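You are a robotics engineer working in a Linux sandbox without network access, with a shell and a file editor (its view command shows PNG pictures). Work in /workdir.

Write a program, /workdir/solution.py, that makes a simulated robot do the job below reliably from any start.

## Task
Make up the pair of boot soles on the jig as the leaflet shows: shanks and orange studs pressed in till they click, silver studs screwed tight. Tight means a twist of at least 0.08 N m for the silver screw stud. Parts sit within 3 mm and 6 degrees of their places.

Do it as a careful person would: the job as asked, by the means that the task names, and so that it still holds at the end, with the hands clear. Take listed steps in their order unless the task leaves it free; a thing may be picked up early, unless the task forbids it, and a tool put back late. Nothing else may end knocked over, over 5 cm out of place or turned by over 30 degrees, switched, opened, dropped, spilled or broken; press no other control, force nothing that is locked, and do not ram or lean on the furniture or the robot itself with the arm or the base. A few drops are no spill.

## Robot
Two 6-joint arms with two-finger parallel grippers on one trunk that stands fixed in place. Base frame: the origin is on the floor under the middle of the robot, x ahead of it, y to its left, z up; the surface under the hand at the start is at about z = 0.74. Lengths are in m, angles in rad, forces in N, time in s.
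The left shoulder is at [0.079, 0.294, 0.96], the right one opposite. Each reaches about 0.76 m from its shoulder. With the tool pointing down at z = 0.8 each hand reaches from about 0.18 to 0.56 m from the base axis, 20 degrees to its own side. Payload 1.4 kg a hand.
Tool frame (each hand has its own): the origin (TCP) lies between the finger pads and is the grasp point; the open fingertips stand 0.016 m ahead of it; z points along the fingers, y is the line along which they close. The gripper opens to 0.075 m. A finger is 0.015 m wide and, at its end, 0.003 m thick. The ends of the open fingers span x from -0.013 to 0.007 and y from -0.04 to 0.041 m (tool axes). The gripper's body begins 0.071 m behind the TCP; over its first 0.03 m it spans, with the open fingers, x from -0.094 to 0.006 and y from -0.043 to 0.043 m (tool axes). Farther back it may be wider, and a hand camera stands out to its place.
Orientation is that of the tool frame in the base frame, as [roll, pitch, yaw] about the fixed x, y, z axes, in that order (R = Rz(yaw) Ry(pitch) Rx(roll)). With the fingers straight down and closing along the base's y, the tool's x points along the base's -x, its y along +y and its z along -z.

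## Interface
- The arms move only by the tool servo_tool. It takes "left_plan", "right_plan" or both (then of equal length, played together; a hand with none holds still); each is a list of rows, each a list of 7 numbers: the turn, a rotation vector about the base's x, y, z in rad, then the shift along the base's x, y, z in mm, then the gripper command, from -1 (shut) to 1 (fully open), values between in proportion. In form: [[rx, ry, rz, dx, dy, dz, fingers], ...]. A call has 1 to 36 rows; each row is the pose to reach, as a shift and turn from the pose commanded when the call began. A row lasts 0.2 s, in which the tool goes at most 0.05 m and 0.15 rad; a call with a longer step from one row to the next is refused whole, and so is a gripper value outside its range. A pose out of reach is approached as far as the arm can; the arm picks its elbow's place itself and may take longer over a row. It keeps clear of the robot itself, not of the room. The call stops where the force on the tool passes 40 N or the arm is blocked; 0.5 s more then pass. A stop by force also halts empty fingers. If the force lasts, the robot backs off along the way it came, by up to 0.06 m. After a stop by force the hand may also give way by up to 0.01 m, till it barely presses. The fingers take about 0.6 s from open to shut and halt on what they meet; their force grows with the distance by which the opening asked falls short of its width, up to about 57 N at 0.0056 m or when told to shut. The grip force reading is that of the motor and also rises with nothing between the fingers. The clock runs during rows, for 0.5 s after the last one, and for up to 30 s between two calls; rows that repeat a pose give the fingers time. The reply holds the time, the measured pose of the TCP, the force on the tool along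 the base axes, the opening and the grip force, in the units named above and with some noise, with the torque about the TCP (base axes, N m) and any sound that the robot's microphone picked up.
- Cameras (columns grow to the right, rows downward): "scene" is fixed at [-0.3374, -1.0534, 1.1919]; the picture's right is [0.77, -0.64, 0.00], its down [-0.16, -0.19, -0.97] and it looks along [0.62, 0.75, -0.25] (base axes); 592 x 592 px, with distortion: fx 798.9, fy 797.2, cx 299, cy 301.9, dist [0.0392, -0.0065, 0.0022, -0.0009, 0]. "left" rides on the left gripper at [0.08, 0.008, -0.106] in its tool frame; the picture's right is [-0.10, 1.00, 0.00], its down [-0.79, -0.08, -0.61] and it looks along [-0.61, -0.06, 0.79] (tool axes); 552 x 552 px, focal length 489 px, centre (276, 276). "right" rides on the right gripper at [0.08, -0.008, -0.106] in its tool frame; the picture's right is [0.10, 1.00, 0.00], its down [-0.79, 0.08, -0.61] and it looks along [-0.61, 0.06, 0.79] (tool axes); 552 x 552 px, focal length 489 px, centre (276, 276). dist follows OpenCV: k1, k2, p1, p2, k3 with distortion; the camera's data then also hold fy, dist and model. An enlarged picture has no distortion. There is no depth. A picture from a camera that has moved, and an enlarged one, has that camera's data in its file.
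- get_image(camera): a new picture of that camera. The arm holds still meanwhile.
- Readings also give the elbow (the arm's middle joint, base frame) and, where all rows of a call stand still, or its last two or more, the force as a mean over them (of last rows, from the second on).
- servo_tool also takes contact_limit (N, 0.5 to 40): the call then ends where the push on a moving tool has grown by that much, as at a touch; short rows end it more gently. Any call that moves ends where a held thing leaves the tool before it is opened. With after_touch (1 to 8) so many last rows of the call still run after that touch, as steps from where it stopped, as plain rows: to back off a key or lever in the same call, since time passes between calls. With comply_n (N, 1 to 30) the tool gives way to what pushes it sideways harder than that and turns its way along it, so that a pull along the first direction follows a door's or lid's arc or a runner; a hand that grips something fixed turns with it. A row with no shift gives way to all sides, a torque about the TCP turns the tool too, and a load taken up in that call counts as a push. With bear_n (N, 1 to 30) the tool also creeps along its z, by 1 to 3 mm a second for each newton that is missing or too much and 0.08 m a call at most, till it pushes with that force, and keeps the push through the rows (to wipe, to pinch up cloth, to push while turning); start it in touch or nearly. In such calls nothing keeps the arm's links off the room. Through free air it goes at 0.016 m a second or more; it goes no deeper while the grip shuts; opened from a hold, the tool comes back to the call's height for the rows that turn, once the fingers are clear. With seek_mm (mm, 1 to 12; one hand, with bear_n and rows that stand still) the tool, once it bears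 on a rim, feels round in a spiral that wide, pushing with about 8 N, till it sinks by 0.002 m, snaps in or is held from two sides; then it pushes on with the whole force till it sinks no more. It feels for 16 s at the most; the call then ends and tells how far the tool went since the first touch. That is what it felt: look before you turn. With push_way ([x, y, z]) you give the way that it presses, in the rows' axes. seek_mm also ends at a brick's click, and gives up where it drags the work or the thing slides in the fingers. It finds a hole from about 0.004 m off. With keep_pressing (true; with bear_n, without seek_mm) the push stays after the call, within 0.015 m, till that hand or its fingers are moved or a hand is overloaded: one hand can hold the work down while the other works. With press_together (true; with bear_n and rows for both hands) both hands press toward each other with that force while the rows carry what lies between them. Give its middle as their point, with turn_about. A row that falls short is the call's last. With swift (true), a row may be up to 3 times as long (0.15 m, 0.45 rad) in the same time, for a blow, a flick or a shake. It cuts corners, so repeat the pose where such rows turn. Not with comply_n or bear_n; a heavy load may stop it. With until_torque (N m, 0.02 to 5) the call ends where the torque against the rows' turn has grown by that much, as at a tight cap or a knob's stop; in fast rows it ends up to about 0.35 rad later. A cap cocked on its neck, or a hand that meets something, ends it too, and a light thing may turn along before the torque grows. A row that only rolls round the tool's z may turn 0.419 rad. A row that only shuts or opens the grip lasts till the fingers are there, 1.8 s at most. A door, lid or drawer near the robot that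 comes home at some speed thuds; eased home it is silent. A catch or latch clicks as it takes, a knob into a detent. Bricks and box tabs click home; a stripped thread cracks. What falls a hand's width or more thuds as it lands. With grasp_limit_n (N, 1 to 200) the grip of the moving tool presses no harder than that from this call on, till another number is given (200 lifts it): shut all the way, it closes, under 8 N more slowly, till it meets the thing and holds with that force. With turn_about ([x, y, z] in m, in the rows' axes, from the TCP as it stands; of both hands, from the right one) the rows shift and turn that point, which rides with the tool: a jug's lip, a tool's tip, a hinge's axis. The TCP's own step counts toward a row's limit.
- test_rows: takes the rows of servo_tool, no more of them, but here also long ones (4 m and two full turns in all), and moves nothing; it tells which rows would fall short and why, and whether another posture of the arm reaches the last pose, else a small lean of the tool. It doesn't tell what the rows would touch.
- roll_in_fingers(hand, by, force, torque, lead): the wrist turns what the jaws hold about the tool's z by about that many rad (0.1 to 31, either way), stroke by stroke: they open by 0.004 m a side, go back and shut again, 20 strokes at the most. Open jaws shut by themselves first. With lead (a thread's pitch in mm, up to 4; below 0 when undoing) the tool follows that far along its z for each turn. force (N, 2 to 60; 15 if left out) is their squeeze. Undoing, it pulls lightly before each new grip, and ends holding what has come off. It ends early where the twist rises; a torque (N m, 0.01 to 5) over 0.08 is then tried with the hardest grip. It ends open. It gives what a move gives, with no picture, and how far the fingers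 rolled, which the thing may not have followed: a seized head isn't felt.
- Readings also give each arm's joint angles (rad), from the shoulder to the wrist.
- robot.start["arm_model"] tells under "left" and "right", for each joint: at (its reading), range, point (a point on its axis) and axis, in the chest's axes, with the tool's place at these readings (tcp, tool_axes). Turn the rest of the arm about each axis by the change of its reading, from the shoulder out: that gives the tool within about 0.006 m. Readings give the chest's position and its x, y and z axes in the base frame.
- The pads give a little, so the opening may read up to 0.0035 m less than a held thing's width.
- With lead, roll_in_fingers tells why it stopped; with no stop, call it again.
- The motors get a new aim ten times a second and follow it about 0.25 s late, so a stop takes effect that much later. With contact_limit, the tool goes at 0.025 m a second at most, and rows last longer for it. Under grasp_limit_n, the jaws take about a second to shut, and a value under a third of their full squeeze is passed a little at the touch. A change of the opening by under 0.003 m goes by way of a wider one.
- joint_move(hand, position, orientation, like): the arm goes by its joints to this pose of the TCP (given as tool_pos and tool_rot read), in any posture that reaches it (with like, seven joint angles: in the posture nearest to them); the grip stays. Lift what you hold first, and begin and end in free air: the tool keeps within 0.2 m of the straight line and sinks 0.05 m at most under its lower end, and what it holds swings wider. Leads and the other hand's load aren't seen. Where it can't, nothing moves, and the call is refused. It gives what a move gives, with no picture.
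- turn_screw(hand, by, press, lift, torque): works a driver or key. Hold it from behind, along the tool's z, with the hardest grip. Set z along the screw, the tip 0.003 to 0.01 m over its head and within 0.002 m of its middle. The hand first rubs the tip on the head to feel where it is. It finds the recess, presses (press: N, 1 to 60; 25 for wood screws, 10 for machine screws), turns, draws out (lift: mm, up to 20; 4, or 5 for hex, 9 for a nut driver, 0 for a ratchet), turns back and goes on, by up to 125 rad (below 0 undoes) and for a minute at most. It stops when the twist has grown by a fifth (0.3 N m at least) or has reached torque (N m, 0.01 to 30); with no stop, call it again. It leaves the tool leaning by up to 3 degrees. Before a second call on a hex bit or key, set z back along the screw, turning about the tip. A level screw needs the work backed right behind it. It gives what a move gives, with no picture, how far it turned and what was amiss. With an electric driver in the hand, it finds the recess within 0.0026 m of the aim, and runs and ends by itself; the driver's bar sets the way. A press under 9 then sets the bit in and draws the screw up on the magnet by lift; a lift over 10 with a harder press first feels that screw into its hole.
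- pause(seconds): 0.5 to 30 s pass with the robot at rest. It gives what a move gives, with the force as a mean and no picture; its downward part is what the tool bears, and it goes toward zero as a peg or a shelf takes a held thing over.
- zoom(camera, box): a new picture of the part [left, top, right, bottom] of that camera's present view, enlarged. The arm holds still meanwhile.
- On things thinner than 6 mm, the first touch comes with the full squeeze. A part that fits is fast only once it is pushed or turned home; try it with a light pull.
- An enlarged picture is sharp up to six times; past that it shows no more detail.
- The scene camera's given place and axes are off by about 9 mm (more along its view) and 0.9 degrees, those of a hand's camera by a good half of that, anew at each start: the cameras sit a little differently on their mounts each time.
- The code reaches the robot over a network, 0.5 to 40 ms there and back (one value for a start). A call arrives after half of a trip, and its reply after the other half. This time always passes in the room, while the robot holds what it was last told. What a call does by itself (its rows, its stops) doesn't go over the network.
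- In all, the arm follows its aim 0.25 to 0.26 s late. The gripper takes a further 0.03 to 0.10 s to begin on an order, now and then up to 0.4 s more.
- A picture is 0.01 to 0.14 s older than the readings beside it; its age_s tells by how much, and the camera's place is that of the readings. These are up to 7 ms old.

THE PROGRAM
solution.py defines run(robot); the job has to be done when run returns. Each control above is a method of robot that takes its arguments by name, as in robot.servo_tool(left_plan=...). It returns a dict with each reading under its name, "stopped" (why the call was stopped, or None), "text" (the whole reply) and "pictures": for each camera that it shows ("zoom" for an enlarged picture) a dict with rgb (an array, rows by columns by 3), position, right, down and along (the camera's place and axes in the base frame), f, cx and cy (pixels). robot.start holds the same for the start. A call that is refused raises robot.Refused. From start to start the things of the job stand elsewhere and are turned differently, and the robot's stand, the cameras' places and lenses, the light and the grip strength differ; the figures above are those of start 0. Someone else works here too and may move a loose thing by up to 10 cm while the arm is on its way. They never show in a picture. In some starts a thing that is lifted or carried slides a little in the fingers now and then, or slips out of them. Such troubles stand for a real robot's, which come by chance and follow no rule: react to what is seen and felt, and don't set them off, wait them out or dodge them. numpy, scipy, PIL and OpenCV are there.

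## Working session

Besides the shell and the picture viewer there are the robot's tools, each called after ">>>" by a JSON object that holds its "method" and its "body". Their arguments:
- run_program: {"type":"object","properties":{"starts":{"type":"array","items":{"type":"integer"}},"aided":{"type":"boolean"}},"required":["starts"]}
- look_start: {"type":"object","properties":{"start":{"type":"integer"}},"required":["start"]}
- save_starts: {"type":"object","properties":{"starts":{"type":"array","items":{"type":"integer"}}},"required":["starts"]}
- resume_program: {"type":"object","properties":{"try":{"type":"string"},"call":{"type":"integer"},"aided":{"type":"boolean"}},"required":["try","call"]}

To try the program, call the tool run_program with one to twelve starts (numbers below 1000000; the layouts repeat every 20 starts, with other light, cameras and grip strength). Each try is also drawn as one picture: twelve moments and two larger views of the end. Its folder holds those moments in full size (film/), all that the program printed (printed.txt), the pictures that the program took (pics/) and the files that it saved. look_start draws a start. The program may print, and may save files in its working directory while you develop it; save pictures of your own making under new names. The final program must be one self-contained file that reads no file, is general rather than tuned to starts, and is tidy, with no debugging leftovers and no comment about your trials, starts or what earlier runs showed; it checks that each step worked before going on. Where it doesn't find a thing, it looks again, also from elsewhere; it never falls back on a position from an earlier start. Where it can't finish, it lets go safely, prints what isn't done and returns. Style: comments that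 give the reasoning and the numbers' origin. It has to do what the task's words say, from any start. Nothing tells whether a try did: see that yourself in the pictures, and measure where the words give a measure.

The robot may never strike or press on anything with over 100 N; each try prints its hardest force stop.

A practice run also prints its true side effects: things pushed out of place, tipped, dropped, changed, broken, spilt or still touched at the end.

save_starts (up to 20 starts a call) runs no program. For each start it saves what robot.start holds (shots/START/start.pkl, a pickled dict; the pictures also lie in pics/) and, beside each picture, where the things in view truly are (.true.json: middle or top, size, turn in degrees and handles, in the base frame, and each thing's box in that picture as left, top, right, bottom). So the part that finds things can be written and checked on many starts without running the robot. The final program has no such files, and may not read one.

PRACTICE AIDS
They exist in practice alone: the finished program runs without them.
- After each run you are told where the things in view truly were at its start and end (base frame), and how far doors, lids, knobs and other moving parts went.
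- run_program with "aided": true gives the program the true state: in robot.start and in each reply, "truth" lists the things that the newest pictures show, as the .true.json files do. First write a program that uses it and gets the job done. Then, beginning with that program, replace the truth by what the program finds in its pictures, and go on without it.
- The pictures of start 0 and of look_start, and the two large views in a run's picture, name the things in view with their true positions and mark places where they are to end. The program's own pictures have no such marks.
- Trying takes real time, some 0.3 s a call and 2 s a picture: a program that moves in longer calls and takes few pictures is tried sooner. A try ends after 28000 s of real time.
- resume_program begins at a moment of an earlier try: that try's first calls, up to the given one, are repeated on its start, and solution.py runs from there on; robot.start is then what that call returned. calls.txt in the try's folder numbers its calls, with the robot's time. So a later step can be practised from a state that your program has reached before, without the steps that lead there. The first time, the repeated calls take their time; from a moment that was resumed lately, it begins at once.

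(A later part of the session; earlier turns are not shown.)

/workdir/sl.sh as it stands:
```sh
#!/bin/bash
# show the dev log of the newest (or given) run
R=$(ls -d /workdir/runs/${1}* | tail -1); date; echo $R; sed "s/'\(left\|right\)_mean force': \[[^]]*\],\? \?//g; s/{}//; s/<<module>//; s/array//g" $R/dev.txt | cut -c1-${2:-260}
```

>>> {"method": "run_program", "body": {"starts": [86,87,88,89,90,91,92,93,94,95,96,97]}}

```text
start 86: the program ran to its end; ended at 1210 s after 660 calls; force stops 0; side effects: none; picture: runs/035_start86/film.png
truly, at the start (base frame, m): left boot sole middle [0.567, 0.343, 0.757], turned -92.0 degrees; right boot sole middle [0.557, -0.437, 0.757], turned -86.0 degrees; yellow clamp bar middle [0.653, -0.317, 0.758], turned -88.0 degrees; black shank middle [0.607, 0.215, 0.754], turned 0.0 degrees; orange stud middle [0.512, 0.19, 0.756], turned -90.0 degrees; orange stud middle [0.512, 0.24, 0.756], turned -90.0 degrees; orange stud middle [0.557, 0.19, 0.756], turned -90.0 degrees; orange stud middle [0.557, 0.24, 0.756], turned -90.0 degrees; silver screw stud middle [0.467, 0.19, 0.757], turned -90.0 degrees; silver screw stud middle [0.467, 0.24, 0.757], turned -90.0 degrees; black shank middle [0.593, -0.308, 0.754], turned 2.0 degrees; orange stud middle [0.497, -0.286, 0.756], turned -88.0 degrees; orange stud middle [0.499, -0.336, 0.756], turned -88.0 degrees; orange stud middle [0.542, -0.285, 0.756], turned -88.0 degrees; orange stud middle [0.544, -0.335, 0.756], turned -88.0 degrees; silver screw stud middle [0.452, -0.287, 0.757], turned -88.0 degrees
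truly, at the end (base frame, m): left boot sole middle [0.567, 0.069, 0.756], turned -90.0 degrees; right boot sole middle [0.567, -0.039, 0.756], turned -91.0 degrees; yellow clamp bar middle [0.511, 0.015, 0.766], turned 90.0 degrees; black shank middle [0.561, 0.072, 0.762], turned 90.0 degrees; orange stud middle [0.613, 0.097, 0.764], turned -92.0 degrees; orange stud middle [0.613, 0.039, 0.764], turned -104.0 degrees; silver screw stud middle [0.468, 0.051, 0.766], turned -32.0 degrees; silver screw stud middle [0.468, 0.089, 0.766], turned -28.0 degrees; black shank middle [0.561, -0.042, 0.762], turned 88.0 degrees; orange stud middle [0.658, -0.057, 0.764], turned -49.0 degrees; orange stud middle [0.612, -0.069, 0.764], turned -55.0 degrees; silver screw stud middle [0.468, -0.019, 0.766], turned 33.0 degrees; silver screw stud middle [0.467, -0.057, 0.766], turned 31.0 degrees; right sole board middle [0.555, -0.38, 0.746], turned -88.0 degrees; left sole board middle [0.567, 0.285, 0.746], turned -90.0 degrees
Trying again: the clamp bar lay askew.
Both soles are made up.

start 87: the program ran to its end; ended at 1185 s after 644 calls; force stops 0; side effects: none; picture: runs/035_start87/film.png
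truly, at the start (base frame, m): left boot sole middle [0.567, 0.343, 0.757], turned -92.0 degrees; right boot sole middle [0.557, -0.429, 0.757], turned -82.0 degrees; yellow clamp bar middle [0.644, -0.301, 0.758], turned -84.0 degrees; black shank middle [0.607, 0.215, 0.754], turned 0.0 degrees; orange stud middle [0.512, 0.19, 0.756], turned -90.0 degrees; orange stud middle [0.512, 0.24, 0.756], turned -90.0 degrees; orange stud middle [0.557, 0.19, 0.756], turned -90.0 degrees; orange stud middle [0.557, 0.24, 0.756], turned -90.0 degrees; silver screw stud middle [0.467, 0.19, 0.757], turned -90.0 degrees; silver screw stud middle [0.467, 0.24, 0.757], turned -90.0 degrees; black shank middle [0.584, -0.297, 0.754], turned 6.0 degrees; orange stud middle [0.486, -0.282, 0.756], turned -84.0 degrees; orange stud middle [0.492, -0.332, 0.756], turned -84.0 degrees; orange stud middle [0.531, -0.278, 0.756], turned -84.0 degrees; orange stud middle [0.536, -0.327, 0.756], turned -84.0 degrees; silver screw stud middle [0.442, -0.287, 0.757], turned -84.0 degrees
truly, at the end (base frame, m): left boot sole middle [0.567, 0.069, 0.756], turned -91.0 degrees; right boot sole middle [0.567, -0.039, 0.756], turned -91.0 degrees; yellow clamp bar middle [0.511, 0.015, 0.766], turned 90.0 degrees; black shank middle [0.561, 0.072, 0.762], turned 89.0 degrees; orange stud middle [0.659, 0.044, 0.764], turned -89.0 degrees; orange stud middle [0.614, 0.097, 0.764], turned -98.0 degrees; orange stud middle [0.613, 0.039, 0.764], turned -103.0 degrees; silver screw stud middle [0.469, 0.089, 0.766], turned 17.0 degrees; silver screw stud middle [0.468, 0.051, 0.766], turned -33.0 degrees; black shank middle [0.561, -0.042, 0.762], turned 89.0 degrees; orange stud middle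 [0.659, -0.016, 0.764], turned -37.0 degrees; orange stud middle [0.659, -0.057, 0.764], turned -43.0 degrees; orange stud middle [0.613, -0.011, 0.764], turned -49.0 degrees; orange stud middle [0.613, -0.069, 0.764], turned -60.0 degrees; right sole board middle [0.552, -0.371, 0.746], turned -84.0 degrees; left sole board middle [0.567, 0.285, 0.746], turned -90.0 degrees
Both soles are made up.

start 88: the program ran to its end; ended at 1310 s after 727 calls; force stops 0; side effects: none; picture: runs/035_start88/film.png
truly, at the start (base frame, m): left boot sole middle [0.557, 0.37, 0.757], turned -86.0 degrees; right boot sole middle [0.567, -0.428, 0.757], turned -88.0 degrees; yellow clamp bar middle [0.667, -0.31, 0.758], turned -90.0 degrees; black shank middle [0.61, 0.247, 0.754], turned 6.0 degrees; orange stud middle [0.519, 0.212, 0.756], turned -84.0 degrees; orange stud middle [0.513, 0.261, 0.756], turned -84.0 degrees; orange stud middle [0.563, 0.217, 0.756], turned -84.0 degrees; orange stud middle [0.558, 0.266, 0.756], turned -84.0 degrees; silver screw stud middle [0.474, 0.207, 0.757], turned -84.0 degrees; silver screw stud middle [0.469, 0.256, 0.757], turned -84.0 degrees; black shank middle [0.607, -0.3, 0.754], turned 0.0 degrees; orange stud middle [0.512, -0.325, 0.756], turned -90.0 degrees; orange stud middle [0.557, -0.275, 0.756], turned -90.0 degrees; orange stud middle [0.557, -0.325, 0.756], turned -90.0 degrees; silver screw stud middle [0.467, -0.325, 0.757], turned -90.0 degrees; left sole board middle [0.563, 0.312, 0.746], turned -84.0 degrees
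truly, at the end (base frame, m): left boot sole middle [0.567, 0.069, 0.756], turned -91.0 degrees; right boot sole middle [0.567, -0.039, 0.756], turned -91.0 degrees; yellow clamp bar middle [0.511, 0.015, 0.766], turned 90.0 degrees; black shank middle [0.561, 0.072, 0.762], turned 90.0 degrees; orange stud middle [0.66, 0.085, 0.764], turned -86.0 degrees; orange stud middle [0.659, 0.044, 0.764], turned -92.0 degrees; orange stud middle [0.614, 0.097, 0.764], turned -93.0 degrees; orange stud middle [0.613, 0.039, 0.764], turned -106.0 degrees; silver screw stud middle [0.469, 0.089, 0.766], turned -30.0 degrees; silver screw stud middle [0.468, 0.051, 0.766], turned -33.0 degrees; orange stud middle [0.659, -0.016, 0.764], turned -88.0 degrees; orange stud middle [0.659, -0.057, 0.764], turned -44.0 degrees; orange stud middle [0.613, -0.011, 0.764], turned -74.0 degrees; orange stud middle [0.612, -0.069, 0.764], turned -55.0 degrees; left sole board middle [0.563, 0.312, 0.746], turned -84.0 degrees; right sole board middle [0.567, -0.37, 0.746], turned -90.0 degrees
Trying again: the clamp bar lay askew.
Trying again: the orange stud did not find its place.
Trying again: the orange stud did not find its place.
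Both soles are made up.

start 89: the program ran to its end; ended at 1206 s after 644 calls; force stops 0; side effects: none; picture: runs/035_start89/film.png
truly, at the start (base frame, m): left boot sole middle [0.576, 0.349, 0.757], turned -94.0 degrees; right boot sole middle [0.568, -0.438, 0.757], turned -85.0 degrees; yellow clamp bar middle [0.662, -0.315, 0.758], turned -87.0 degrees; black shank middle [0.612, 0.22, 0.754], turned -2.0 degrees; orange stud middle [0.516, 0.199, 0.756], turned -92.0 degrees; orange stud middle [0.518, 0.249, 0.756], turned -92.0 degrees; orange stud middle [0.561, 0.197, 0.756], turned -92.0 degrees; orange stud middle [0.562, 0.247, 0.756], turned -92.0 degrees; silver screw stud middle [0.471, 0.2, 0.757], turned -92.0 degrees; silver screw stud middle [0.473, 0.25, 0.757], turned -92.0 degrees; black shank middle [0.601, -0.308, 0.754], turned 3.0 degrees; orange stud middle [0.505, -0.288, 0.756], turned -87.0 degrees; orange stud middle [0.508, -0.338, 0.756], turned -87.0 degrees; orange stud middle [0.55, -0.286, 0.756], turned -87.0 degrees; orange stud middle [0.553, -0.336, 0.756], turned -87.0 degrees; silver screw stud middle [0.46, -0.29, 0.757], turned -87.0 degrees
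truly, at the end (base frame, m): left boot sole middle [0.567, 0.069, 0.756], turned -91.0 degrees; right boot sole middle [0.567, -0.039, 0.756], turned -91.0 degrees; yellow clamp bar middle [0.511, 0.015, 0.766], turned 90.0 degrees; black shank middle [0.561, 0.072, 0.762], turned 90.0 degrees; orange stud middle [0.659, 0.044, 0.764], turned -91.0 degrees; orange stud middle [0.659, 0.085, 0.764], turned -87.0 degrees; orange stud middle [0.613, 0.039, 0.764], turned -105.0 degrees; orange stud middle [0.613, 0.097, 0.764], turned -100.0 degrees; silver screw stud middle [0.468, 0.051, 0.766], turned -32.0 degrees; silver screw stud middle [0.468, 0.089, 0.766], turned -28.0 degrees; black shank middle [0.56, -0.042, 0.762], turned 88.0 degrees; orange stud middle [0.659, -0.016, 0.764], turned -44.0 degrees; orange stud middle [0.658, -0.057, 0.764], turned -49.0 degrees; orange stud middle [0.613, -0.011, 0.764], turned -48.0 degrees; orange stud middle [0.612, -0.069, 0.764], turned -59.0 degrees; right sole board middle [0.565, -0.38, 0.746], turned -87.0 degrees
Trying again: the clamp bar lay askew.
Both soles are made up.

start 90: the program ran to its end; ended at 1165 s after 630 calls; force stops 0; side effects: none; picture: runs/035_start90/film.png
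truly, at the start (base frame, m): left boot sole middle [0.565, 0.368, 0.757], turned -89.0 degrees; right boot sole middle [0.552, -0.439, 0.757], turned -86.0 degrees; yellow clamp bar middle [0.649, -0.318, 0.758], turned -88.0 degrees; black shank middle [0.611, 0.241, 0.754], turned 3.0 degrees; orange stud middle [0.517, 0.212, 0.756], turned -87.0 degrees; orange stud middle [0.515, 0.262, 0.756], turned -87.0 degrees; orange stud middle [0.562, 0.214, 0.756], turned -87.0 degrees; orange stud middle [0.56, 0.264, 0.756], turned -87.0 degrees; silver screw stud middle [0.472, 0.21, 0.757], turned -87.0 degrees; silver screw stud middle [0.47, 0.26, 0.757], turned -87.0 degrees; black shank middle [0.588, -0.31, 0.754], turned 2.0 degrees; orange stud middle [0.493, -0.287, 0.756], turned -88.0 degrees; orange stud middle [0.494, -0.337, 0.756], turned -88.0 degrees; orange stud middle [0.538, -0.286, 0.756], turned -88.0 degrees; orange stud middle [0.539, -0.336, 0.756], turned -88.0 degrees; silver screw stud middle [0.448, -0.289, 0.757], turned -88.0 degrees
truly, at the end (base frame, m): left boot sole middle [0.567, 0.069, 0.756], turned -91.0 degrees; right boot sole middle [0.567, -0.039, 0.756], turned -91.0 degrees; yellow clamp bar middle [0.51, 0.015, 0.766], turned 90.0 degrees; black shank middle [0.561, 0.072, 0.762], turned 90.0 degrees; orange stud middle [0.659, 0.085, 0.764], turned -90.0 degrees; orange stud middle [0.659, 0.044, 0.764], turned -93.0 degrees; orange stud middle [0.613, 0.097, 0.764], turned -96.0 degrees; orange stud middle [0.613, 0.039, 0.764], turned -102.0 degrees; silver screw stud middle [0.468, 0.089, 0.766], turned -29.0 degrees; silver screw stud middle [0.468, 0.051, 0.766], turned -33.0 degrees; black shank middle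 [0.561, -0.042, 0.762], turned 89.0 degrees; orange stud middle [0.659, -0.016, 0.764], turned -86.0 degrees; orange stud middle [0.658, -0.057, 0.764], turned -42.0 degrees; orange stud middle [0.613, -0.011, 0.764], turned -73.0 degrees; orange stud middle [0.612, -0.069, 0.764], turned -53.0 degrees; silver screw stud middle [0.468, -0.019, 0.766], turned 35.0 degrees
Trying again: the right arm was stopped: stopped in row 18 (right hand): the held thing left the tool; the commanded pose is now the measured one.
Both soles are made up.

start 91: the program ran to its end; ended at 1249 s after 680 calls; force stops 0; side effects: none; picture: runs/035_start91/film.png
truly, at the start (base frame, m): left boot sole middle [0.572, 0.345, 0.757], turned -89.0 degrees; right boot sole middle [0.567, -0.428, 0.757], turned -88.0 degrees; yellow clamp bar middle [0.667, -0.31, 0.758], turned -90.0 degrees; black shank middle [0.619, 0.22, 0.754], turned 3.0 degrees; orange stud middle [0.526, 0.189, 0.756], turned -87.0 degrees; orange stud middle [0.523, 0.239, 0.756], turned -87.0 degrees; orange stud middle [0.571, 0.192, 0.756], turned -87.0 degrees; orange stud middle [0.568, 0.242, 0.756], turned -87.0 degrees; silver screw stud middle [0.481, 0.187, 0.757], turned -87.0 degrees; silver screw stud middle [0.478, 0.237, 0.757], turned -87.0 degrees; black shank middle [0.607, -0.3, 0.754], turned 0.0 degrees; orange stud middle [0.512, -0.275, 0.756], turned -90.0 degrees; orange stud middle [0.512, -0.325, 0.756], turned -90.0 degrees; orange stud middle [0.557, -0.275, 0.756], turned -90.0 degrees; orange stud middle [0.557, -0.325, 0.756], turned -90.0 degrees; silver screw stud middle [0.467, -0.275, 0.757], turned -90.0 degrees
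truly, at the end (base frame, m): left boot sole middle [0.568, 0.069, 0.756], turned -91.0 degrees; right boot sole middle [0.567, -0.039, 0.756], turned -90.0 degrees; yellow clamp bar middle [0.511, 0.015, 0.766], turned 90.0 degrees; black shank middle [0.562, 0.072, 0.762], turned 90.0 degrees; orange stud middle [0.614, 0.097, 0.764], turned -95.0 degrees; orange stud middle [0.613, 0.039, 0.764], turned -102.0 degrees; silver screw stud middle [0.469, 0.089, 0.766], turned -31.0 degrees; silver screw stud middle [0.468, 0.051, 0.766], turned -34.0 degrees; black shank middle [0.561, -0.042, 0.762], turned -90.0 degrees; orange stud middle [0.659, -0.016, 0.764], turned -90.0 degrees; orange stud middle [0.659, -0.057, 0.764], turned -52.0 degrees; orange stud middle [0.613, -0.011, 0.764], turned -74.0 degrees; orange stud middle [0.613, -0.069, 0.764], turned -56.0 degrees; left sole board middle [0.575, 0.287, 0.746], turned -87.0 degrees; right sole board middle [0.567, -0.37, 0.746], turned -90.0 degrees
Trying again: the clamp bar lay askew.
Both soles are made up.

start 92: the program ran to its end; ended at 263 s after 127 calls; force stops 0; side effects: none; picture: runs/035_start92/film.png
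truly, at the start (base frame, m): left boot sole middle [0.565, 0.347, 0.757], turned -91.0 degrees; right boot sole middle [0.55, -0.436, 0.757], turned -92.0 degrees; yellow clamp bar middle [0.659, -0.326, 0.758], turned -94.0 degrees; black shank middle [0.608, 0.22, 0.754], turned 1.0 degrees; orange stud middle [0.513, 0.193, 0.756], turned -89.0 degrees; orange stud middle [0.512, 0.243, 0.756], turned -89.0 degrees; orange stud middle [0.558, 0.194, 0.756], turned -89.0 degrees; orange stud middle [0.557, 0.244, 0.756], turned -89.0 degrees; silver screw stud middle [0.468, 0.192, 0.757], turned -89.0 degrees; silver screw stud middle [0.467, 0.242, 0.757], turned -89.0 degrees; black shank middle [0.6, -0.312, 0.754], turned -4.0 degrees; orange stud middle [0.507, -0.28, 0.756], turned -94.0 degrees; orange stud middle [0.503, -0.329, 0.756], turned -94.0 degrees; orange stud middle [0.552, -0.283, 0.756], turned -94.0 degrees; orange stud middle [0.548, -0.333, 0.756], turned -94.0 degrees; silver screw stud middle [0.462, -0.276, 0.757], turned -94.0 degrees
truly, at the end (base frame, m): left boot sole middle [0.567, 0.069, 0.756], turned -90.0 degrees; right boot sole middle [0.567, -0.039, 0.756], turned -90.0 degrees; yellow clamp bar middle [0.649, -0.245, 0.757], turned -138.0 degrees; black shank middle [0.599, -0.312, 0.754], turned -4.0 degrees; orange stud middle [0.507, -0.28, 0.756], turned -94.0 degrees; orange stud middle [0.503, -0.329, 0.756], turned -94.0 degrees; orange stud middle [0.552, -0.283, 0.756], turned -94.0 degrees; orange stud middle [0.548, -0.333, 0.756], turned -94.0 degrees; silver screw stud middle [0.462, -0.276, 0.757], turned -94.0 degrees; silver screw stud middle [0.458, -0.326, 0.757], turned -94.0 degrees; left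 sole board middle [0.566, 0.289, 0.746], turned -89.0 degrees; right sole board middle [0.554, -0.378, 0.746], turned -94.0 degrees
Trying again: the clamp bar lay askew.
Trying again: the right arm was stopped: stopped in row 14 (right hand): the held thing left the tool; the commanded pose is now the measured one.
Trying again: the clamp bar is no longer where it was seen.
Trying again: the clamp bar is no longer where it was seen.
Trying again: the clamp bar is no longer where it was seen.
Trying again: the clamp bar is no longer where it was seen.
Trying again: the clamp bar is no longer where it was seen.
Stopped, because the clamp bar is no longer where it was seen. Not done or not finished: the clamp bar, right shank, left shank, left orange studs, right orange studs, right silver studs, left silver studs

start 93: the program ran to its end; ended at 1168 s after 635 calls; force stops 0; side effects: none; picture: runs/035_start93/film.png
truly, at the start (base frame, m): left boot sole middle [0.567, 0.358, 0.757], turned -88.0 degrees; right boot sole middle [0.547, -0.44, 0.757], turned -94.0 degrees; yellow clamp bar middle [0.658, -0.333, 0.758], turned -96.0 degrees; black shank middle [0.616, 0.233, 0.754], turned 4.0 degrees; orange stud middle [0.523, 0.202, 0.756], turned -86.0 degrees; orange stud middle [0.519, 0.252, 0.756], turned -86.0 degrees; orange stud middle [0.568, 0.205, 0.756], turned -86.0 degrees; orange stud middle [0.564, 0.255, 0.756], turned -86.0 degrees; silver screw stud middle [0.478, 0.199, 0.757], turned -86.0 degrees; silver screw stud middle [0.475, 0.249, 0.757], turned -86.0 degrees; black shank middle [0.6, -0.317, 0.754], turned -6.0 degrees; orange stud middle [0.507, -0.283, 0.756], turned -96.0 degrees; orange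 stud middle [0.503, -0.333, 0.756], turned -96.0 degrees; orange stud middle [0.552, -0.287, 0.756], turned -96.0 degrees; orange stud middle [0.547, -0.337, 0.756], turned -96.0 degrees; silver screw stud middle [0.463, -0.278, 0.757], turned -96.0 degrees
truly, at the end (base frame, m): left boot sole middle [0.567, 0.069, 0.756], turned -90.0 degrees; right boot sole middle [0.567, -0.039, 0.756], turned -91.0 degrees; yellow clamp bar middle [0.511, 0.015, 0.766], turned -90.0 degrees; black shank middle [0.561, 0.072, 0.762], turned 90.0 degrees; orange stud middle [0.613, 0.097, 0.764], turned -100.0 degrees; silver screw stud middle [0.468, 0.088, 0.766], turned -28.0 degrees; silver screw stud middle [0.468, 0.05, 0.766], turned -33.0 degrees; orange stud middle [0.659, -0.057, 0.764], turned -92.0 degrees; orange stud middle [0.613, -0.069, 0.764], turned -79.0 degrees; silver screw stud middle [0.468, -0.019, 0.766], turned 34.0 degrees; right sole board middle [0.553, -0.383, 0.746], turned -96.0 degrees; left sole board middle [0.571, 0.3, 0.746], turned -86.0 degrees
Trying again: the clamp bar lay askew.
Both soles are made up.

start 94: the program ran to its end; ended at 1156 s after 614 calls; force stops 0; side effects: none; picture: runs/035_start94/film.png
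truly, at the start (base frame, m): left boot sole middle [0.575, 0.344, 0.757], turned -94.0 degrees; right boot sole middle [0.555, -0.442, 0.757], turned -90.0 degrees; yellow clamp bar middle [0.66, -0.328, 0.758], turned -92.0 degrees; black shank middle [0.611, 0.215, 0.754], turned -2.0 degrees; orange stud middle [0.515, 0.193, 0.756], turned -92.0 degrees; orange stud middle [0.516, 0.243, 0.756], turned -92.0 degrees; orange stud middle [0.56, 0.191, 0.756], turned -92.0 degrees; orange stud middle [0.561, 0.241, 0.756], turned -92.0 degrees; silver screw stud middle [0.47, 0.194, 0.757], turned -92.0 degrees; silver screw stud middle [0.471, 0.244, 0.757], turned -92.0 degrees; black shank middle [0.601, -0.315, 0.754], turned -2.0 degrees; orange stud middle [0.507, -0.287, 0.756], turned -92.0 degrees; orange stud middle [0.505, -0.337, 0.756], turned -92.0 degrees; orange stud middle [0.552, -0.288, 0.756], turned -92.0 degrees; orange stud middle [0.55, -0.338, 0.756], turned -92.0 degrees; silver screw stud middle [0.462, -0.285, 0.757], turned -92.0 degrees
truly, at the end (base frame, m): left boot sole middle [0.568, 0.069, 0.756], turned -91.0 degrees; right boot sole middle [0.567, -0.039, 0.756], turned -91.0 degrees; yellow clamp bar middle [0.511, 0.016, 0.766], turned 89.0 degrees; black shank middle [0.562, 0.072, 0.762], turned 89.0 degrees; orange stud middle [0.659, 0.044, 0.764], turned -91.0 degrees; orange stud middle [0.66, 0.085, 0.764], turned -86.0 degrees; orange stud middle [0.613, 0.04, 0.764], turned -105.0 degrees; orange stud middle [0.614, 0.098, 0.764], turned -100.0 degrees; silver screw stud middle [0.468, 0.051, 0.766], turned -32.0 degrees; silver screw stud middle [0.469, 0.089, 0.766], turned -28.0 degrees; black shank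 middle [0.561, -0.042, 0.762], turned -91.0 degrees; orange stud middle [0.659, -0.056, 0.764], turned -91.0 degrees; orange stud middle [0.659, -0.015, 0.764], turned -43.0 degrees; orange stud middle [0.612, -0.068, 0.764], turned -76.0 degrees; orange stud middle [0.613, -0.01, 0.764], turned -47.0 degrees; silver screw stud middle [0.468, -0.057, 0.766], turned 31.0 degrees
Trying again: the clamp bar lay askew.
Both soles are made up.

start 95: the program ran to its end; ended at 1160 s after 618 calls; force stops 0; side effects: none; picture: runs/035_start95/film.png
truly, at the start (base frame, m): left boot sole middle [0.567, 0.343, 0.757], turned -92.0 degrees; right boot sole middle [0.546, -0.436, 0.757], turned -91.0 degrees; yellow clamp bar middle [0.652, -0.323, 0.758], turned -93.0 degrees; black shank middle [0.607, 0.215, 0.754], turned 0.0 degrees; orange stud middle [0.512, 0.19, 0.756], turned -90.0 degrees; orange stud middle [0.512, 0.24, 0.756], turned -90.0 degrees; orange stud middle [0.557, 0.19, 0.756], turned -90.0 degrees; orange stud middle [0.557, 0.24, 0.756], turned -90.0 degrees; silver screw stud middle [0.467, 0.19, 0.757], turned -90.0 degrees; silver screw stud middle [0.467, 0.24, 0.757], turned -90.0 degrees; black shank middle [0.592, -0.31, 0.754], turned -3.0 degrees; orange stud middle [0.498, -0.28, 0.756], turned -93.0 degrees; orange stud middle [0.496, -0.33, 0.756], turned -93.0 degrees; orange stud middle [0.543, -0.282, 0.756], turned -93.0 degrees; orange stud middle [0.541, -0.332, 0.756], turned -93.0 degrees; silver screw stud middle [0.453, -0.278, 0.757], turned -93.0 degrees
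truly, at the end (base frame, m): left boot sole middle [0.567, 0.069, 0.756], turned -91.0 degrees; right boot sole middle [0.567, -0.039, 0.756], turned -91.0 degrees; yellow clamp bar middle [0.511, 0.016, 0.766], turned -90.0 degrees; black shank middle [0.562, 0.072, 0.762], turned 89.0 degrees; orange stud middle [0.614, 0.098, 0.764], turned -99.0 degrees; silver screw stud middle [0.469, 0.089, 0.766], turned -29.0 degrees; silver screw stud middle [0.468, 0.051, 0.766], turned -33.0 degrees; black shank middle [0.56, -0.042, 0.762], turned -91.0 degrees; orange stud middle [0.658, -0.057, 0.764], turned -90.0 degrees; orange stud middle [0.659, -0.016, 0.764], turned -45.0 degrees; orange stud middle [0.612, -0.068, 0.764], turned -77.0 degrees; orange stud middle [0.613, -0.01, 0.764], turned -48.0 degrees; silver screw stud middle [0.467, -0.057, 0.766], turned 30.0 degrees; silver screw stud middle [0.468, -0.019, 0.766], turned 33.0 degrees; right sole board middle [0.549, -0.378, 0.746], turned -93.0 degrees; left sole board middle [0.567, 0.285, 0.746], turned -90.0 degrees
Trying again: the clamp bar lay askew.
Both soles are made up.

start 96: the program ran to its end; ended at 1224 s after 676 calls; force stops 0; side effects: none; picture: runs/035_start96/film.png
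truly, at the start (base frame, m): left boot sole middle [0.58, 0.346, 0.757], turned -96.0 degrees; right boot sole middle [0.558, -0.44, 0.757], turned -85.0 degrees; yellow clamp bar middle [0.652, -0.317, 0.758], turned -87.0 degrees; black shank middle [0.612, 0.216, 0.754], turned -4.0 degrees; orange stud middle [0.515, 0.197, 0.756], turned -94.0 degrees; orange stud middle [0.518, 0.247, 0.756], turned -94.0 degrees; orange stud middle [0.56, 0.194, 0.756], turned -94.0 degrees; orange stud middle [0.563, 0.244, 0.756], turned -94.0 degrees; silver screw stud middle [0.47, 0.2, 0.757], turned -94.0 degrees; silver screw stud middle [0.474, 0.25, 0.757], turned -94.0 degrees; black shank middle [0.591, -0.31, 0.754], turned 3.0 degrees; orange stud middle [0.495, -0.29, 0.756], turned -87.0 degrees; orange stud middle [0.498, -0.34, 0.756], turned -87.0 degrees; orange stud middle [0.54, -0.288, 0.756], turned -87.0 degrees; orange stud middle [0.543, -0.338, 0.756], turned -87.0 degrees; silver screw stud middle [0.45, -0.292, 0.757], turned -87.0 degrees
truly, at the end (base frame, m): left boot sole middle [0.567, 0.069, 0.756], turned -91.0 degrees; right boot sole middle [0.567, -0.039, 0.756], turned -91.0 degrees; yellow clamp bar middle [0.511, 0.016, 0.766], turned 90.0 degrees; black shank middle [0.561, 0.072, 0.762], turned 89.0 degrees; orange stud middle [0.659, 0.044, 0.764], turned -86.0 degrees; orange stud middle [0.659, 0.085, 0.764], turned -89.0 degrees; orange stud middle [0.613, 0.04, 0.764], turned -102.0 degrees; orange stud middle [0.613, 0.098, 0.764], turned -97.0 degrees; silver screw stud middle [0.468, 0.051, 0.766], turned -32.0 degrees; silver screw stud middle [0.468, 0.089, 0.766], turned -28.0 degrees; black shank middle [0.561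, -0.042, 0.762], turned 89.0 degrees; orange stud middle [0.659, -0.016, 0.764], turned -44.0 degrees; orange stud middle [0.658, -0.057, 0.764], turned -47.0 degrees; orange stud middle [0.613, -0.01, 0.764], turned -53.0 degrees; orange stud middle [0.612, -0.068, 0.764], turned -58.0 degrees; silver screw stud middle [0.468, -0.019, 0.766], turned 35.0 degrees
Both soles are made up.

start 97: the program ran to its end; ended at 1160 s after 628 calls; force stops 0; side effects: none; picture: runs/035_start97/film.png
truly, at the start (base frame, m): left boot sole middle [0.565, 0.374, 0.757], turned -84.0 degrees; right boot sole middle [0.581, -0.43, 0.757], turned -79.0 degrees; yellow clamp bar middle [0.662, -0.299, 0.758], turned -81.0 degrees; black shank middle [0.622, 0.253, 0.754], turned 8.0 degrees; orange stud middle [0.532, 0.215, 0.756], turned -82.0 degrees; orange stud middle [0.525, 0.265, 0.756], turned -82.0 degrees; orange stud middle [0.576, 0.221, 0.756], turned -82.0 degrees; orange stud middle [0.569, 0.271, 0.756], turned -82.0 degrees; silver screw stud middle [0.487, 0.209, 0.757], turned -82.0 degrees; silver screw stud middle [0.48, 0.258, 0.757], turned -82.0 degrees; black shank middle [0.601, -0.298, 0.754], turned 9.0 degrees; orange stud middle [0.504, -0.287, 0.756], turned -81.0 degrees; orange stud middle [0.511, -0.337, 0.756], turned -81.0 degrees; orange stud middle [0.548, -0.281, 0.756], turned -81.0 degrees; orange stud middle [0.556, -0.33, 0.756], turned -81.0 degrees; silver screw stud middle [0.459, -0.294, 0.757], turned -81.0 degrees
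truly, at the end (base frame, m): left boot sole middle [0.567, 0.069, 0.756], turned -91.0 degrees; right boot sole middle [0.567, -0.039, 0.756], turned -91.0 degrees; yellow clamp bar middle [0.511, 0.016, 0.766], turned 90.0 degrees; black shank middle [0.561, 0.072, 0.762], turned 89.0 degrees; orange stud middle [0.613, 0.097, 0.764], turned -92.0 degrees; silver screw stud middle [0.468, 0.089, 0.766], turned -29.0 degrees; silver screw stud middle [0.468, 0.051, 0.766], turned -33.0 degrees; black shank middle [0.561, -0.042, 0.762], turned 88.0 degrees; orange stud middle [0.658, -0.057, 0.764], turned -50.0 degrees; orange stud middle [0.613, -0.011, 0.764], turned -49.0 degrees; orange stud middle [0.612, -0.069, 0.764], turned -54.0 degrees; left sole board middle [0.573, 0.317, 0.746], turned -82.0 degrees; right sole board middle [0.573, -0.373, 0.746], turned -81.0 degrees
Trying again: the clamp bar lay askew.
Both soles are made up.
```

```bash
cd /workdir; ./sl.sh 035_start87 250 | awk '/===== 16/{p=1} /===== 17/{p=0} p' | grep -v "fit \|TEXT" | tail -62 | cut -c1-230; cat tw.sh
```

```text
   LAND lead [2.3 0.0 -1.4] [-0.2 -0.5 0.2] off [0.3 -1.2 0.6] [0.3 0.0 0.1]
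#527 t=923.2  left press<feel<enter  (3, ([-3.3, 2.2, -6.7])) -> [464.6 46.6 788.8] F [-1.2, 0.4, 1.7] M [0.0, 0.02, -0.02] w 0.0139 57.8   5.3s
   PRESS (2,)  moved [0.4 0.4 -1.8] [-0.1 -0.3 0.0]
#528 pic 162 left ['see_work', 'feel'] 1.2s
   MISS silver stud [[-2.0, 2.6, 8.2]] lean [0.2 -0.4 0.0] held [1.8 0.2 19.4] tilt 13.2
#529 t=925.8  left land<enter<once  (10, ([4.1, -7.0, 7.2])) -> [466.0 43.5 791.0] F [-2.1, 1.4, 0.6] M [0.01, 0.01, -0.03] w 0.0139 58.3   6.7s
   LAND lead [2.2 -1.0 -1.5] [-0.4 -0.3 0.2] off [0.2 1.7 0.2] [0.3 -0.3 -0.1]
#530 pic 163 left ['see_work', 'enter'] 1.4s
#531 t=928.4  left land<enter<once  (10, ([-0.6, -1.5, 0.0])) -> [465.2 41.6 790.4] F [-0.9, 0.6, 0.0] M [0.04, 0.02, 0.01] w 0.0139 58.4   6.3s
   LAND lead [2.1 -1.1 -1.2] [-0.5 -0.3 0.2] off [0.1 0.2 -0.6] [0.1 0.0 0.0]
#532 pic 164 left ['see_work', 'enter'] 1.3s
#533 t=931.3  left press<enter<once  (11, ([-3.3, 2.2, -6.8])) -> [464.2 42.1 787.9] F [2.6, -1.1, 3.0] M [0.1, 0.16, -0.05] w 0.0138 58.3   16.8s
   PRESS (2,) {'stir': 1.5} moved [-1.1 -0.1 -2.5] [0.2 0.1 0.0]
#534 pic 165 left ['see_work', 'enter'] 1.4s
   MISS silver stud [[-0.3, -0.4, 6.0]] lean [0.4 0.1 0.2] held [0.9 0.1 20.7] tilt 13.0
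#535 t=938.7  left start_thread<once<persist {'until_torque': 0.15} (24, ([3.9, 5.7, 1.5])) -> [467.7 50.6 787.0] F [-6.6, 3.7, 1.4] M [-0.1, -0.16, 0.06] w 0.0138 58.1   39.7s
#536 t=939.9  left press<start_thread<once  (3, ([3.4, -2.2, 6.8])) -> [468.2 50.6 787.9] F [-1.8, 1.8, -1.4] M [-0.08, -0.09, 0.02] w 0.0138 57.9   4.2s
   PRESS (-2,)  moved [0.4 0.2 0.9] [-0.0 -0.2 0.0]
#537 t=941.0  left press<start_thread<once  (3, ([-3.4, 2.2, -6.8])) -> [468.2 50.8 787.4] F [-0.6, 0.8, 1.3] M [-0.09, -0.11, 0.0] w 0.0138 58.0   3.9s
   PRESS (0,)  moved [-0.1 0.2 -0.5] [0.0 0.0 -0.0]
#538 t=944.0  left turn_home<persist<screw_in {'swift': True} (11, ([-2.6, -7.1, -0.3])) -> [464.7 38.9 785.7] F [-1.2, 1.2, -0.4] M [0.0, -0.03, -0.01] w 0.0257 0.2   6.4s
#539 t=945.3  left jaws<turn_home<persist  (3, ([0.0, 0.0, 0.0])) -> [463.7 40.1 785.5] F [-1.4, -1.3, 0.1] M [0.02, -0.04, 0.0] w 0.0143 22.1   6.8s
#540 t=948.3  left turn_home<persist<screw_in {'until_torque': 0.15, 'swift': True} (8, ([2.3, 8.7, 0.8])) -> [469.4 53.5 784.7] F [-5.2, 3.7, 0.4] M [-0.03, -0.12, 0.09] w 0.0144 22.6   20.3s
#541 t=951.4  left turn_home<persist<screw_in {'swift': True} (11, ([-2.6, -7.1, -0.3])) -> [463.4 40.5 783.7] F [-2.7, 2.2, 0.3] M [0.0, 0.02, -0.05] w 0.0261 0.1   6.3s
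#542 t=952.9  left jaws<turn_home<persist  (3, ([0.0, 0.0, 0.0])) -> [464.1 41.6 784.2] F [0.2, -0.4, 0.3] M [0.0, -0.11, 0.0] w 0.0145 21.8   6.4s
#543 t=956.2  left turn_home<persist<screw_in {'until_torque': 0.15, 'swift': True} (8, ([3.1, 7.7, 1.7])) -> [469.7 52.8 784.0] F [3.6, -0.8, -1.0] M [0.0, -0.09, 0.09] w 0.0145 22.1   18.3s
#544 t=959.2  left turn_home<persist<screw_in {'swift': True} (11, ([-2.6, -7.1, -0.3])) -> [464.8 41.2 787.0] F [-0.8, -0.5, 0.4] M [-0.02, 0.01, -0.02] w 0.0263 0.1   5.9s
#545 t=960.8  left jaws<turn_home<persist  (3, ([0.0, 0.0, 0.0])) -> [464.5 41.2 786.9] F [1.5, -0.2, 1.5] M [0.01, 0.06, -0.03] w 0.0142 21.8   5.7s
#546 t=963.8  left turn_home<persist<screw_in {'until_torque': 0.15, 'swift': True} (8, ([2.3, 7.3, -0.6])) -> [468.6 52.4 785.7] F [-6.2, 3.3, 0.0] M [-0.09, -0.07, 0.05] w 0.0142 21.4   12.4s
#547 t=967.2  left turn_home<persist<screw_in {'swift': True} (11, ([-2.6, -7.1, -0.3])) -> [465.2 41.9 786.7] F [-0.7, 1.3, 0.5] M [-0.01, -0.02, 0.0] w 0.0264 0.1   6.2s
#548 t=968.8  left jaws<turn_home<persist  (3, ([0.0, 0.0, 0.0])) -> [464.9 42.1 786.6] F [-1.0, 0.2, 0.5] M [-0.01, -0.03, 0.04] w 0.0142 21.9   4.4s
#549 t=971.0  left turn_home<persist<screw_in {'until_torque': 0.15, 'swift': True} (8, ([2.0, 6.9, -0.7])) -> [468.8 52.3 785.6] F [-1.6, 0.0, 0.9] M [0.03, -0.01, 0.06] w 0.0142 21.7   10.3s
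#550 t=973.8  left turn_home<persist<screw_in {'swift': True} (11, ([-2.6, -7.1, -0.3])) -> [462.8 41.2 785.1] F [-6.4, 4.9, 1.1] M [-0.01, -0.06, -0.08] w 0.0258 0.1   4.4s
#551 t=975.3  left jaws<turn_home<persist  (3, ([0.0, 0.0, 0.0])) -> [464.0 41.1 785.5] F [1.8, -1.4, 0.5] M [0.04, 0.01, 0.01] w 0.0141 21.3   3.8s
#552 t=978.3  left turn_home<persist<screw_in {'until_torque': 0.15, 'swift': True} (8, ([3.5, 7.3, -0.1])) -> [469.5 53.1 784.7] F [-5.4, 3.1, -1.0] M [-0.05, -0.11, 0.1] w 0.0141 22.0   12.8s
#553 t=981.8  left turn_home<persist<screw_in {'swift': True} (11, ([-2.6, -7.1, -0.3])) -> [464.2 41.2 784.1] F [-1.7, 0.1, 1.2] M [-0.04, 0.0, 0.02] w 0.0261 0.0   6.0s
#554 t=983.1  left jaws<turn_home<persist  (3, ([0.0, 0.0, 0.0])) -> [464.4 41.7 784.4] F [-1.5, -0.6, -0.3] M [-0.01, -0.06, -0.03] w 0.0142 21.7   2.8s
#555 t=986.1  left turn_home<persist<screw_in {'until_torque': 0.15, 'swift': True} (8, ([2.6, 7.3, 0.2])) -> [468.6 53.0 783.1] F [-6.7, 4.2, 1.1] M [-0.06, -0.07, 0.05] w 0.0142 21.8   8.7s
#556 t=989.2  left turn_home<persist<screw_in {'swift': True} (11, ([-2.6, -7.1, -0.3])) -> [462.8 40.1 784.3] F [-6.0, 4.0, 0.5] M [-0.06, -0.03, -0.06] w 0.0266 0.1   4.5s
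#557 t=990.7  left jaws<turn_home<persist  (3, ([0.0, 0.0, 0.0])) -> [464.1 40.9 785.2] F [-2.2, 0.7, -0.2] M [-0.07, -0.07, 0.03] w 0.0142 21.2   3.8s
#558 t=993.4  left turn_home<persist<screw_in {'until_torque': 0.15, 'swift': True} (8, ([3.4, 8.0, -0.2])) -> [469.6 53.1 784.5] F [2.1, -0.4, -1.1] M [0.0, -0.11, 0.05] w 0.0141 22.0   7.9s
#559 t=996.4  left turn_home<persist<screw_in {'swift': True} (11, ([-2.6, -7.1, -0.3])) -> [465.9 42.2 784.3] F [-1.8, 0.9, 0.3] M [-0.03, 0.01, -0.01] w 0.026 0.0   3.9s
#560 t=997.9  left jaws<turn_home<persist  (3, ([0.0, 0.0, 0.0])) -> [465.6 42.4 783.9] F [-2.3, 1.0, -0.2] M [-0.05, -0.13, -0.03] w 0.0141 21.0   4.7s
#561 t=1000.9  left turn_home<persist<screw_in {'until_torque': 0.15, 'swift': True} (8, ([1.6, 6.7, -0.5])) -> [468.4 51.6 783.2] F [-5.8, 2.4, 0.5] M [-0.07, -0.06, 0.04] w 0.0141 21.3   12.2s
#562 t=1004.0  left turn_home<persist<screw_in {'swift': True} (11, ([-2.6, -7.1, -0.3])) -> [464.7 41.9 783.6] F [0.7, -0.2, 0.7] M [-0.02, -0.02, -0.01] w 0.0262 0.1   3.9s
#563 t=1005.5  left jaws<turn_home<persist  (3, ([0.0, 0.0, 0.0])) -> [464.9 42.2 783.5] F [-0.1, -0.4, 0.4] M [0.04, 0.02, 0.01] w 0.0141 21.6   3.0s
#564 t=1008.8  left turn_home<persist<screw_in {'until_torque': 0.15, 'swift': True} (8, ([2.3, 6.9, -0.4])) -> [468.7 52.3 782.5] F [-6.3, 4.4, -0.2] M [-0.14, -0.06, 0.05] w 0.0141 21.9   10.3s
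#565 t=1011.8  left turn_home<persist<screw_in {'swift': True} (11, ([-2.6, -7.1, -0.3])) -> [464.5 40.9 782.8] F [0.8, -1.6, 0.4] M [-0.01, 0.01, 0.01] w 0.0261 0.0   5.1s
#566 t=1013.2  left jaws<turn_home<persist  (3, ([0.0, 0.0, 0.0])) -> [464.2 40.9 782.6] F [-0.7, -0.5, 0.2] M [-0.08, -0.03, 0.0] w 0.0144 21.5   3.6s
#567 t=1016.4  left turn_home<persist<screw_in {'until_torque': 0.15, 'swift': True} (8, ([2.4, 7.5, -0.2])) -> [469.6 53.9 781.2] F [-6.2, 5.0, 0.3] M [0.01, -0.14, 0.03] w 0.0144 21.4   11.7s
#568 t=1019.4  left turn_home<persist<screw_in {'swift': True} (11, ([-2.6, -7.1, -0.3])) -> [464.8 40.9 783.5] F [5.5, -2.8, -0.1] M [-0.04, 0.12, -0.03] w 0.0266 0.0   5.5s
#569 t=1021.0  left jaws<turn_home<persist  (3, ([0.0, 0.0, 0.0])) -> [465.1 42.2 782.7] F [0.0, -0.3, 0.7] M [-0.08, -0.05, -0.01] w 0.0141 21.8   3.5s
#570 t=1027.6  left turn_home<persist<screw_in {'until_torque': 0.15, 'swift': False} (24, ([2.3, 7.5, -0.9])) -> [468.6 52.4 781.9] F [-3.1, 1.2, 1.2] M [-0.03, -0.05, 0.15] w 0.0141 21.8   22.6s
#571 t=1030.7  left turn_home<persist<screw_in {'swift': True} (11, ([-2.6, -7.1, -0.1])) -> [463.6 43.0 782.0] F [-2.4, 1.7, -0.4] M [-0.03, -0.04, 0.01] w 0.0264 0.1   6.7s
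#572 t=1032.2  left jaws<turn_home<persist  (3, ([0.0, 0.0, 0.0])) -> [464.3 42.4 782.0] F [-1.1, -0.1, -0.5] M [-0.01, 0.02, -0.03] w 0.0142 22.0   4.2s
#573 t=1033.4  left turn_home<persist<screw_in {'until_torque': 0.15, 'swift': False} (24, ([3.0, 6.2, -0.2])) -> [462.5 41.4 782.0] F [-1.6, 0.8, 0.1] M [-0.05, 0.03, 0.01] w 0.0143 22.1 stopped in row 3 (left hand): the torque g
#574 t=1034.3  left tighten<turn_home<persist  (2, ([-0.1, 0.0, 0.0])) -> [462.7 41.5 782.0] F [0.3, 0.4, -1.1] M [-0.01, 0.06, 0.11] w 0.0143 21.7   3.1s
#575 t=1035.2  left tighten<turn_home<persist  (2, ([-0.1, 0.0, 0.0])) -> [463.2 42.1 782.2] F [-1.3, 0.6, -0.2] M [-0.01, -0.05, 0.24] w 0.0143 22.1   3.4s
#576 t=1036.1  left tighten<turn_home<persist  (2, ([-0.1, 0.0, 0.0])) -> [462.4 41.3 782.0] F [-0.3, 0.3, -1.0] M [0.0, 0.01, 0.28] w 0.0143 22.2   3.4s
#577 t=1037.0  left tighten<turn_home<persist  (2, ([0.2, -0.2, 0.0])) -> [462.4 41.2 782.0] F [-0.8, 0.6, 0.0] M [-0.06, -0.03, 0.07] w 0.0143 22.2   4.2s
#578 t=1038.4  left jaws<let_go<screw_in  (3, ([0.0, 0.0, 0.0])) -> [463.6 40.0 783.7] F [-1.1, -0.1, -0.4] M [-0.04, -0.02, 0.01] w 0.0275 0.0   2.4s
CHECKPOINT before 17 578
#!/bin/bash
for d in /workdir/runs/$1*; do echo -n "== ${d##*/}"; /workdir/sl.sh ${d##*/} 400 | awk '/^===== 1[4-7]/{printf "\n%s: ", $2} /tighten</{match($0,/M \[[^]]*\]/); split(substr($0,RSTART+3,RLENGTH-4),m,","); printf "%s", m[3]} /until_torque/{ if ($0 ~ /stopped/) {match($0,/M \[[^]]*\]/); split(substr($0,RSTART+3,RLENGTH-4),m,","); match($0,/stopped in row [0-9]+/); printf " [S r%s%s]", substr($0,RSTART+15,RLENGTH-15), m[3]} else printf "."}'; echo; done
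```

```bash
cd /workdir; ./tw.sh 035; ./sl.sh 035_start87 330 | grep "^#570\|^#573" | cut -c150-330
```

```text
== 035_start86
14: ............ [S r3 0.04] 0.12 0.24 0.3 0.14
15: ............ [S r2 0.0] 0.16 0.3 0.28
16: ............ [S r3 -0.02] 0.14 0.22 0.28 0.12
17: ............ [S r3 0.05] 0.15 0.24 0.32 0.14
== 035_start87
14: ............ [S r3 0.02] 0.12 0.23 0.29 0.13
15: ............ [S r2 0.07] 0.18 0.28 0.15
16: ............ [S r3 0.01] 0.11 0.24 0.28 0.07
17: ............ [S r3 0.01] 0.1 0.25 0.23 0.31 0.13
== 035_start88
14: ............ [S r3 0.02] 0.2 0.33 0.18
15: ............ [S r3 0.07] 0.2 0.25 0.35 0.1
16: ............ [S r3 0.03] 0.16 0.23 0.29 0.13
17: ............ [S r3 0.02] 0.09 0.18 0.26 0.07
== 035_start89
14: ............ [S r3 0.09] 0.16 0.26 0.14
15: ............ [S r3 0.06] 0.18 0.23 0.4 0.16
16: ............ [S r3 0.01] 0.12 0.22 0.32 0.15
17: ............ [S r3 0.07] 0.12 0.26 0.13
== 035_start90
14: ............ [S r3 -0.03] 0.17 0.27 0.14
15: ............ [S r3 0.05] 0.19 0.25 0.28 0.13
16: ............ [S r3 0.05] 0.18 0.28 0.1
17: ............ [S r3 0.06] 0.16 0.25 0.33 0.15
== 035_start91
14: ............ [S r3 0.02] 0.16 0.25 0.3 0.21
15: ............ [S r3 0.03] 0.14 0.23 0.28 0.12
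16: ........... [S r24 -0.14] 0.0 0.09 0.13 0.18 0.14 0.16 0.19 0.18 0.19 0.17 [S r3 0.0] 0.2 0.23 0.29 0.15
17: ............ [S r3 0.0] 0.16 0.26 0.23
== 035_start92
== 035_start93
14: ............ [S r3 0.01] 0.2 0.26 0.13
15: ............ [S r3 0.0] 0.08 0.14 0.29 0.13
16: ............ [S r3 0.01] 0.13 0.22 0.31 0.03
17: ............ [S r3 -0.01] 0.09 0.11 0.26 0.08
== 035_start94
14: ............ [S r3 0.0] 0.14 0.24 0.37 0.13
15: ............ [S r3 0.03] 0.19 0.21 0.31 0.12
16: ............ [S r3 0.02] 0.12 0.2 0.26 0.07
17: ............ [S r3 0.04] 0.19 0.26 0.2
== 035_start95
14: ............ [S r3 -0.06] 0.12 0.18 0.18 0.27 0.11
15: ............ [S r3 0.0] 0.11 0.21 0.28 0.12
16: ............ [S r3 0.14] 0.13 0.25 0.32 0.12
17: ............ [S r3 0.07] 0.16 0.24 0.28 0.13
== 035_start96
14: ............ [S r3 0.01] 0.1 0.13 0.23 0.24 0.25 0.22 0.23 0.19 0.24 0.2 [S r3 -0.01] 0.08 0.15 0.23 0.22 0.26 0.01
15: ............ [S r12 0.07] 0.21 0.2 0.24 0.22 0.26 0.1
16: ............ [S r4 -0.13] 0.05 0.22 0.22 0.28 0.08
17: ............ [S r3 -0.01] 0.16 0.21 0.19 0.21 0.22 0.22 0.2 0.23 0.26 0.13
== 035_start97
14: ............ [S r3 0.04] 0.18 0.2 0.33 0.12
15: ............ [S r3 0.05] 0.14 0.23 0.31 0.17
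16: ............ [S r3 0.02] 0.17 0.23 0.37 0.15
17: ............ [S r3 0.06] 0.18 0.24 0.37 0.13
2] M [-0.03, -0.05, 0.15] w 0.0141 21.8   22.6s
1] M [-0.05, 0.03, 0.01] w 0.0143 22.1 stopped in row 3 (left hand): the torque grew by the amount asked; the commanded pose is now the measured one  4.2s
```

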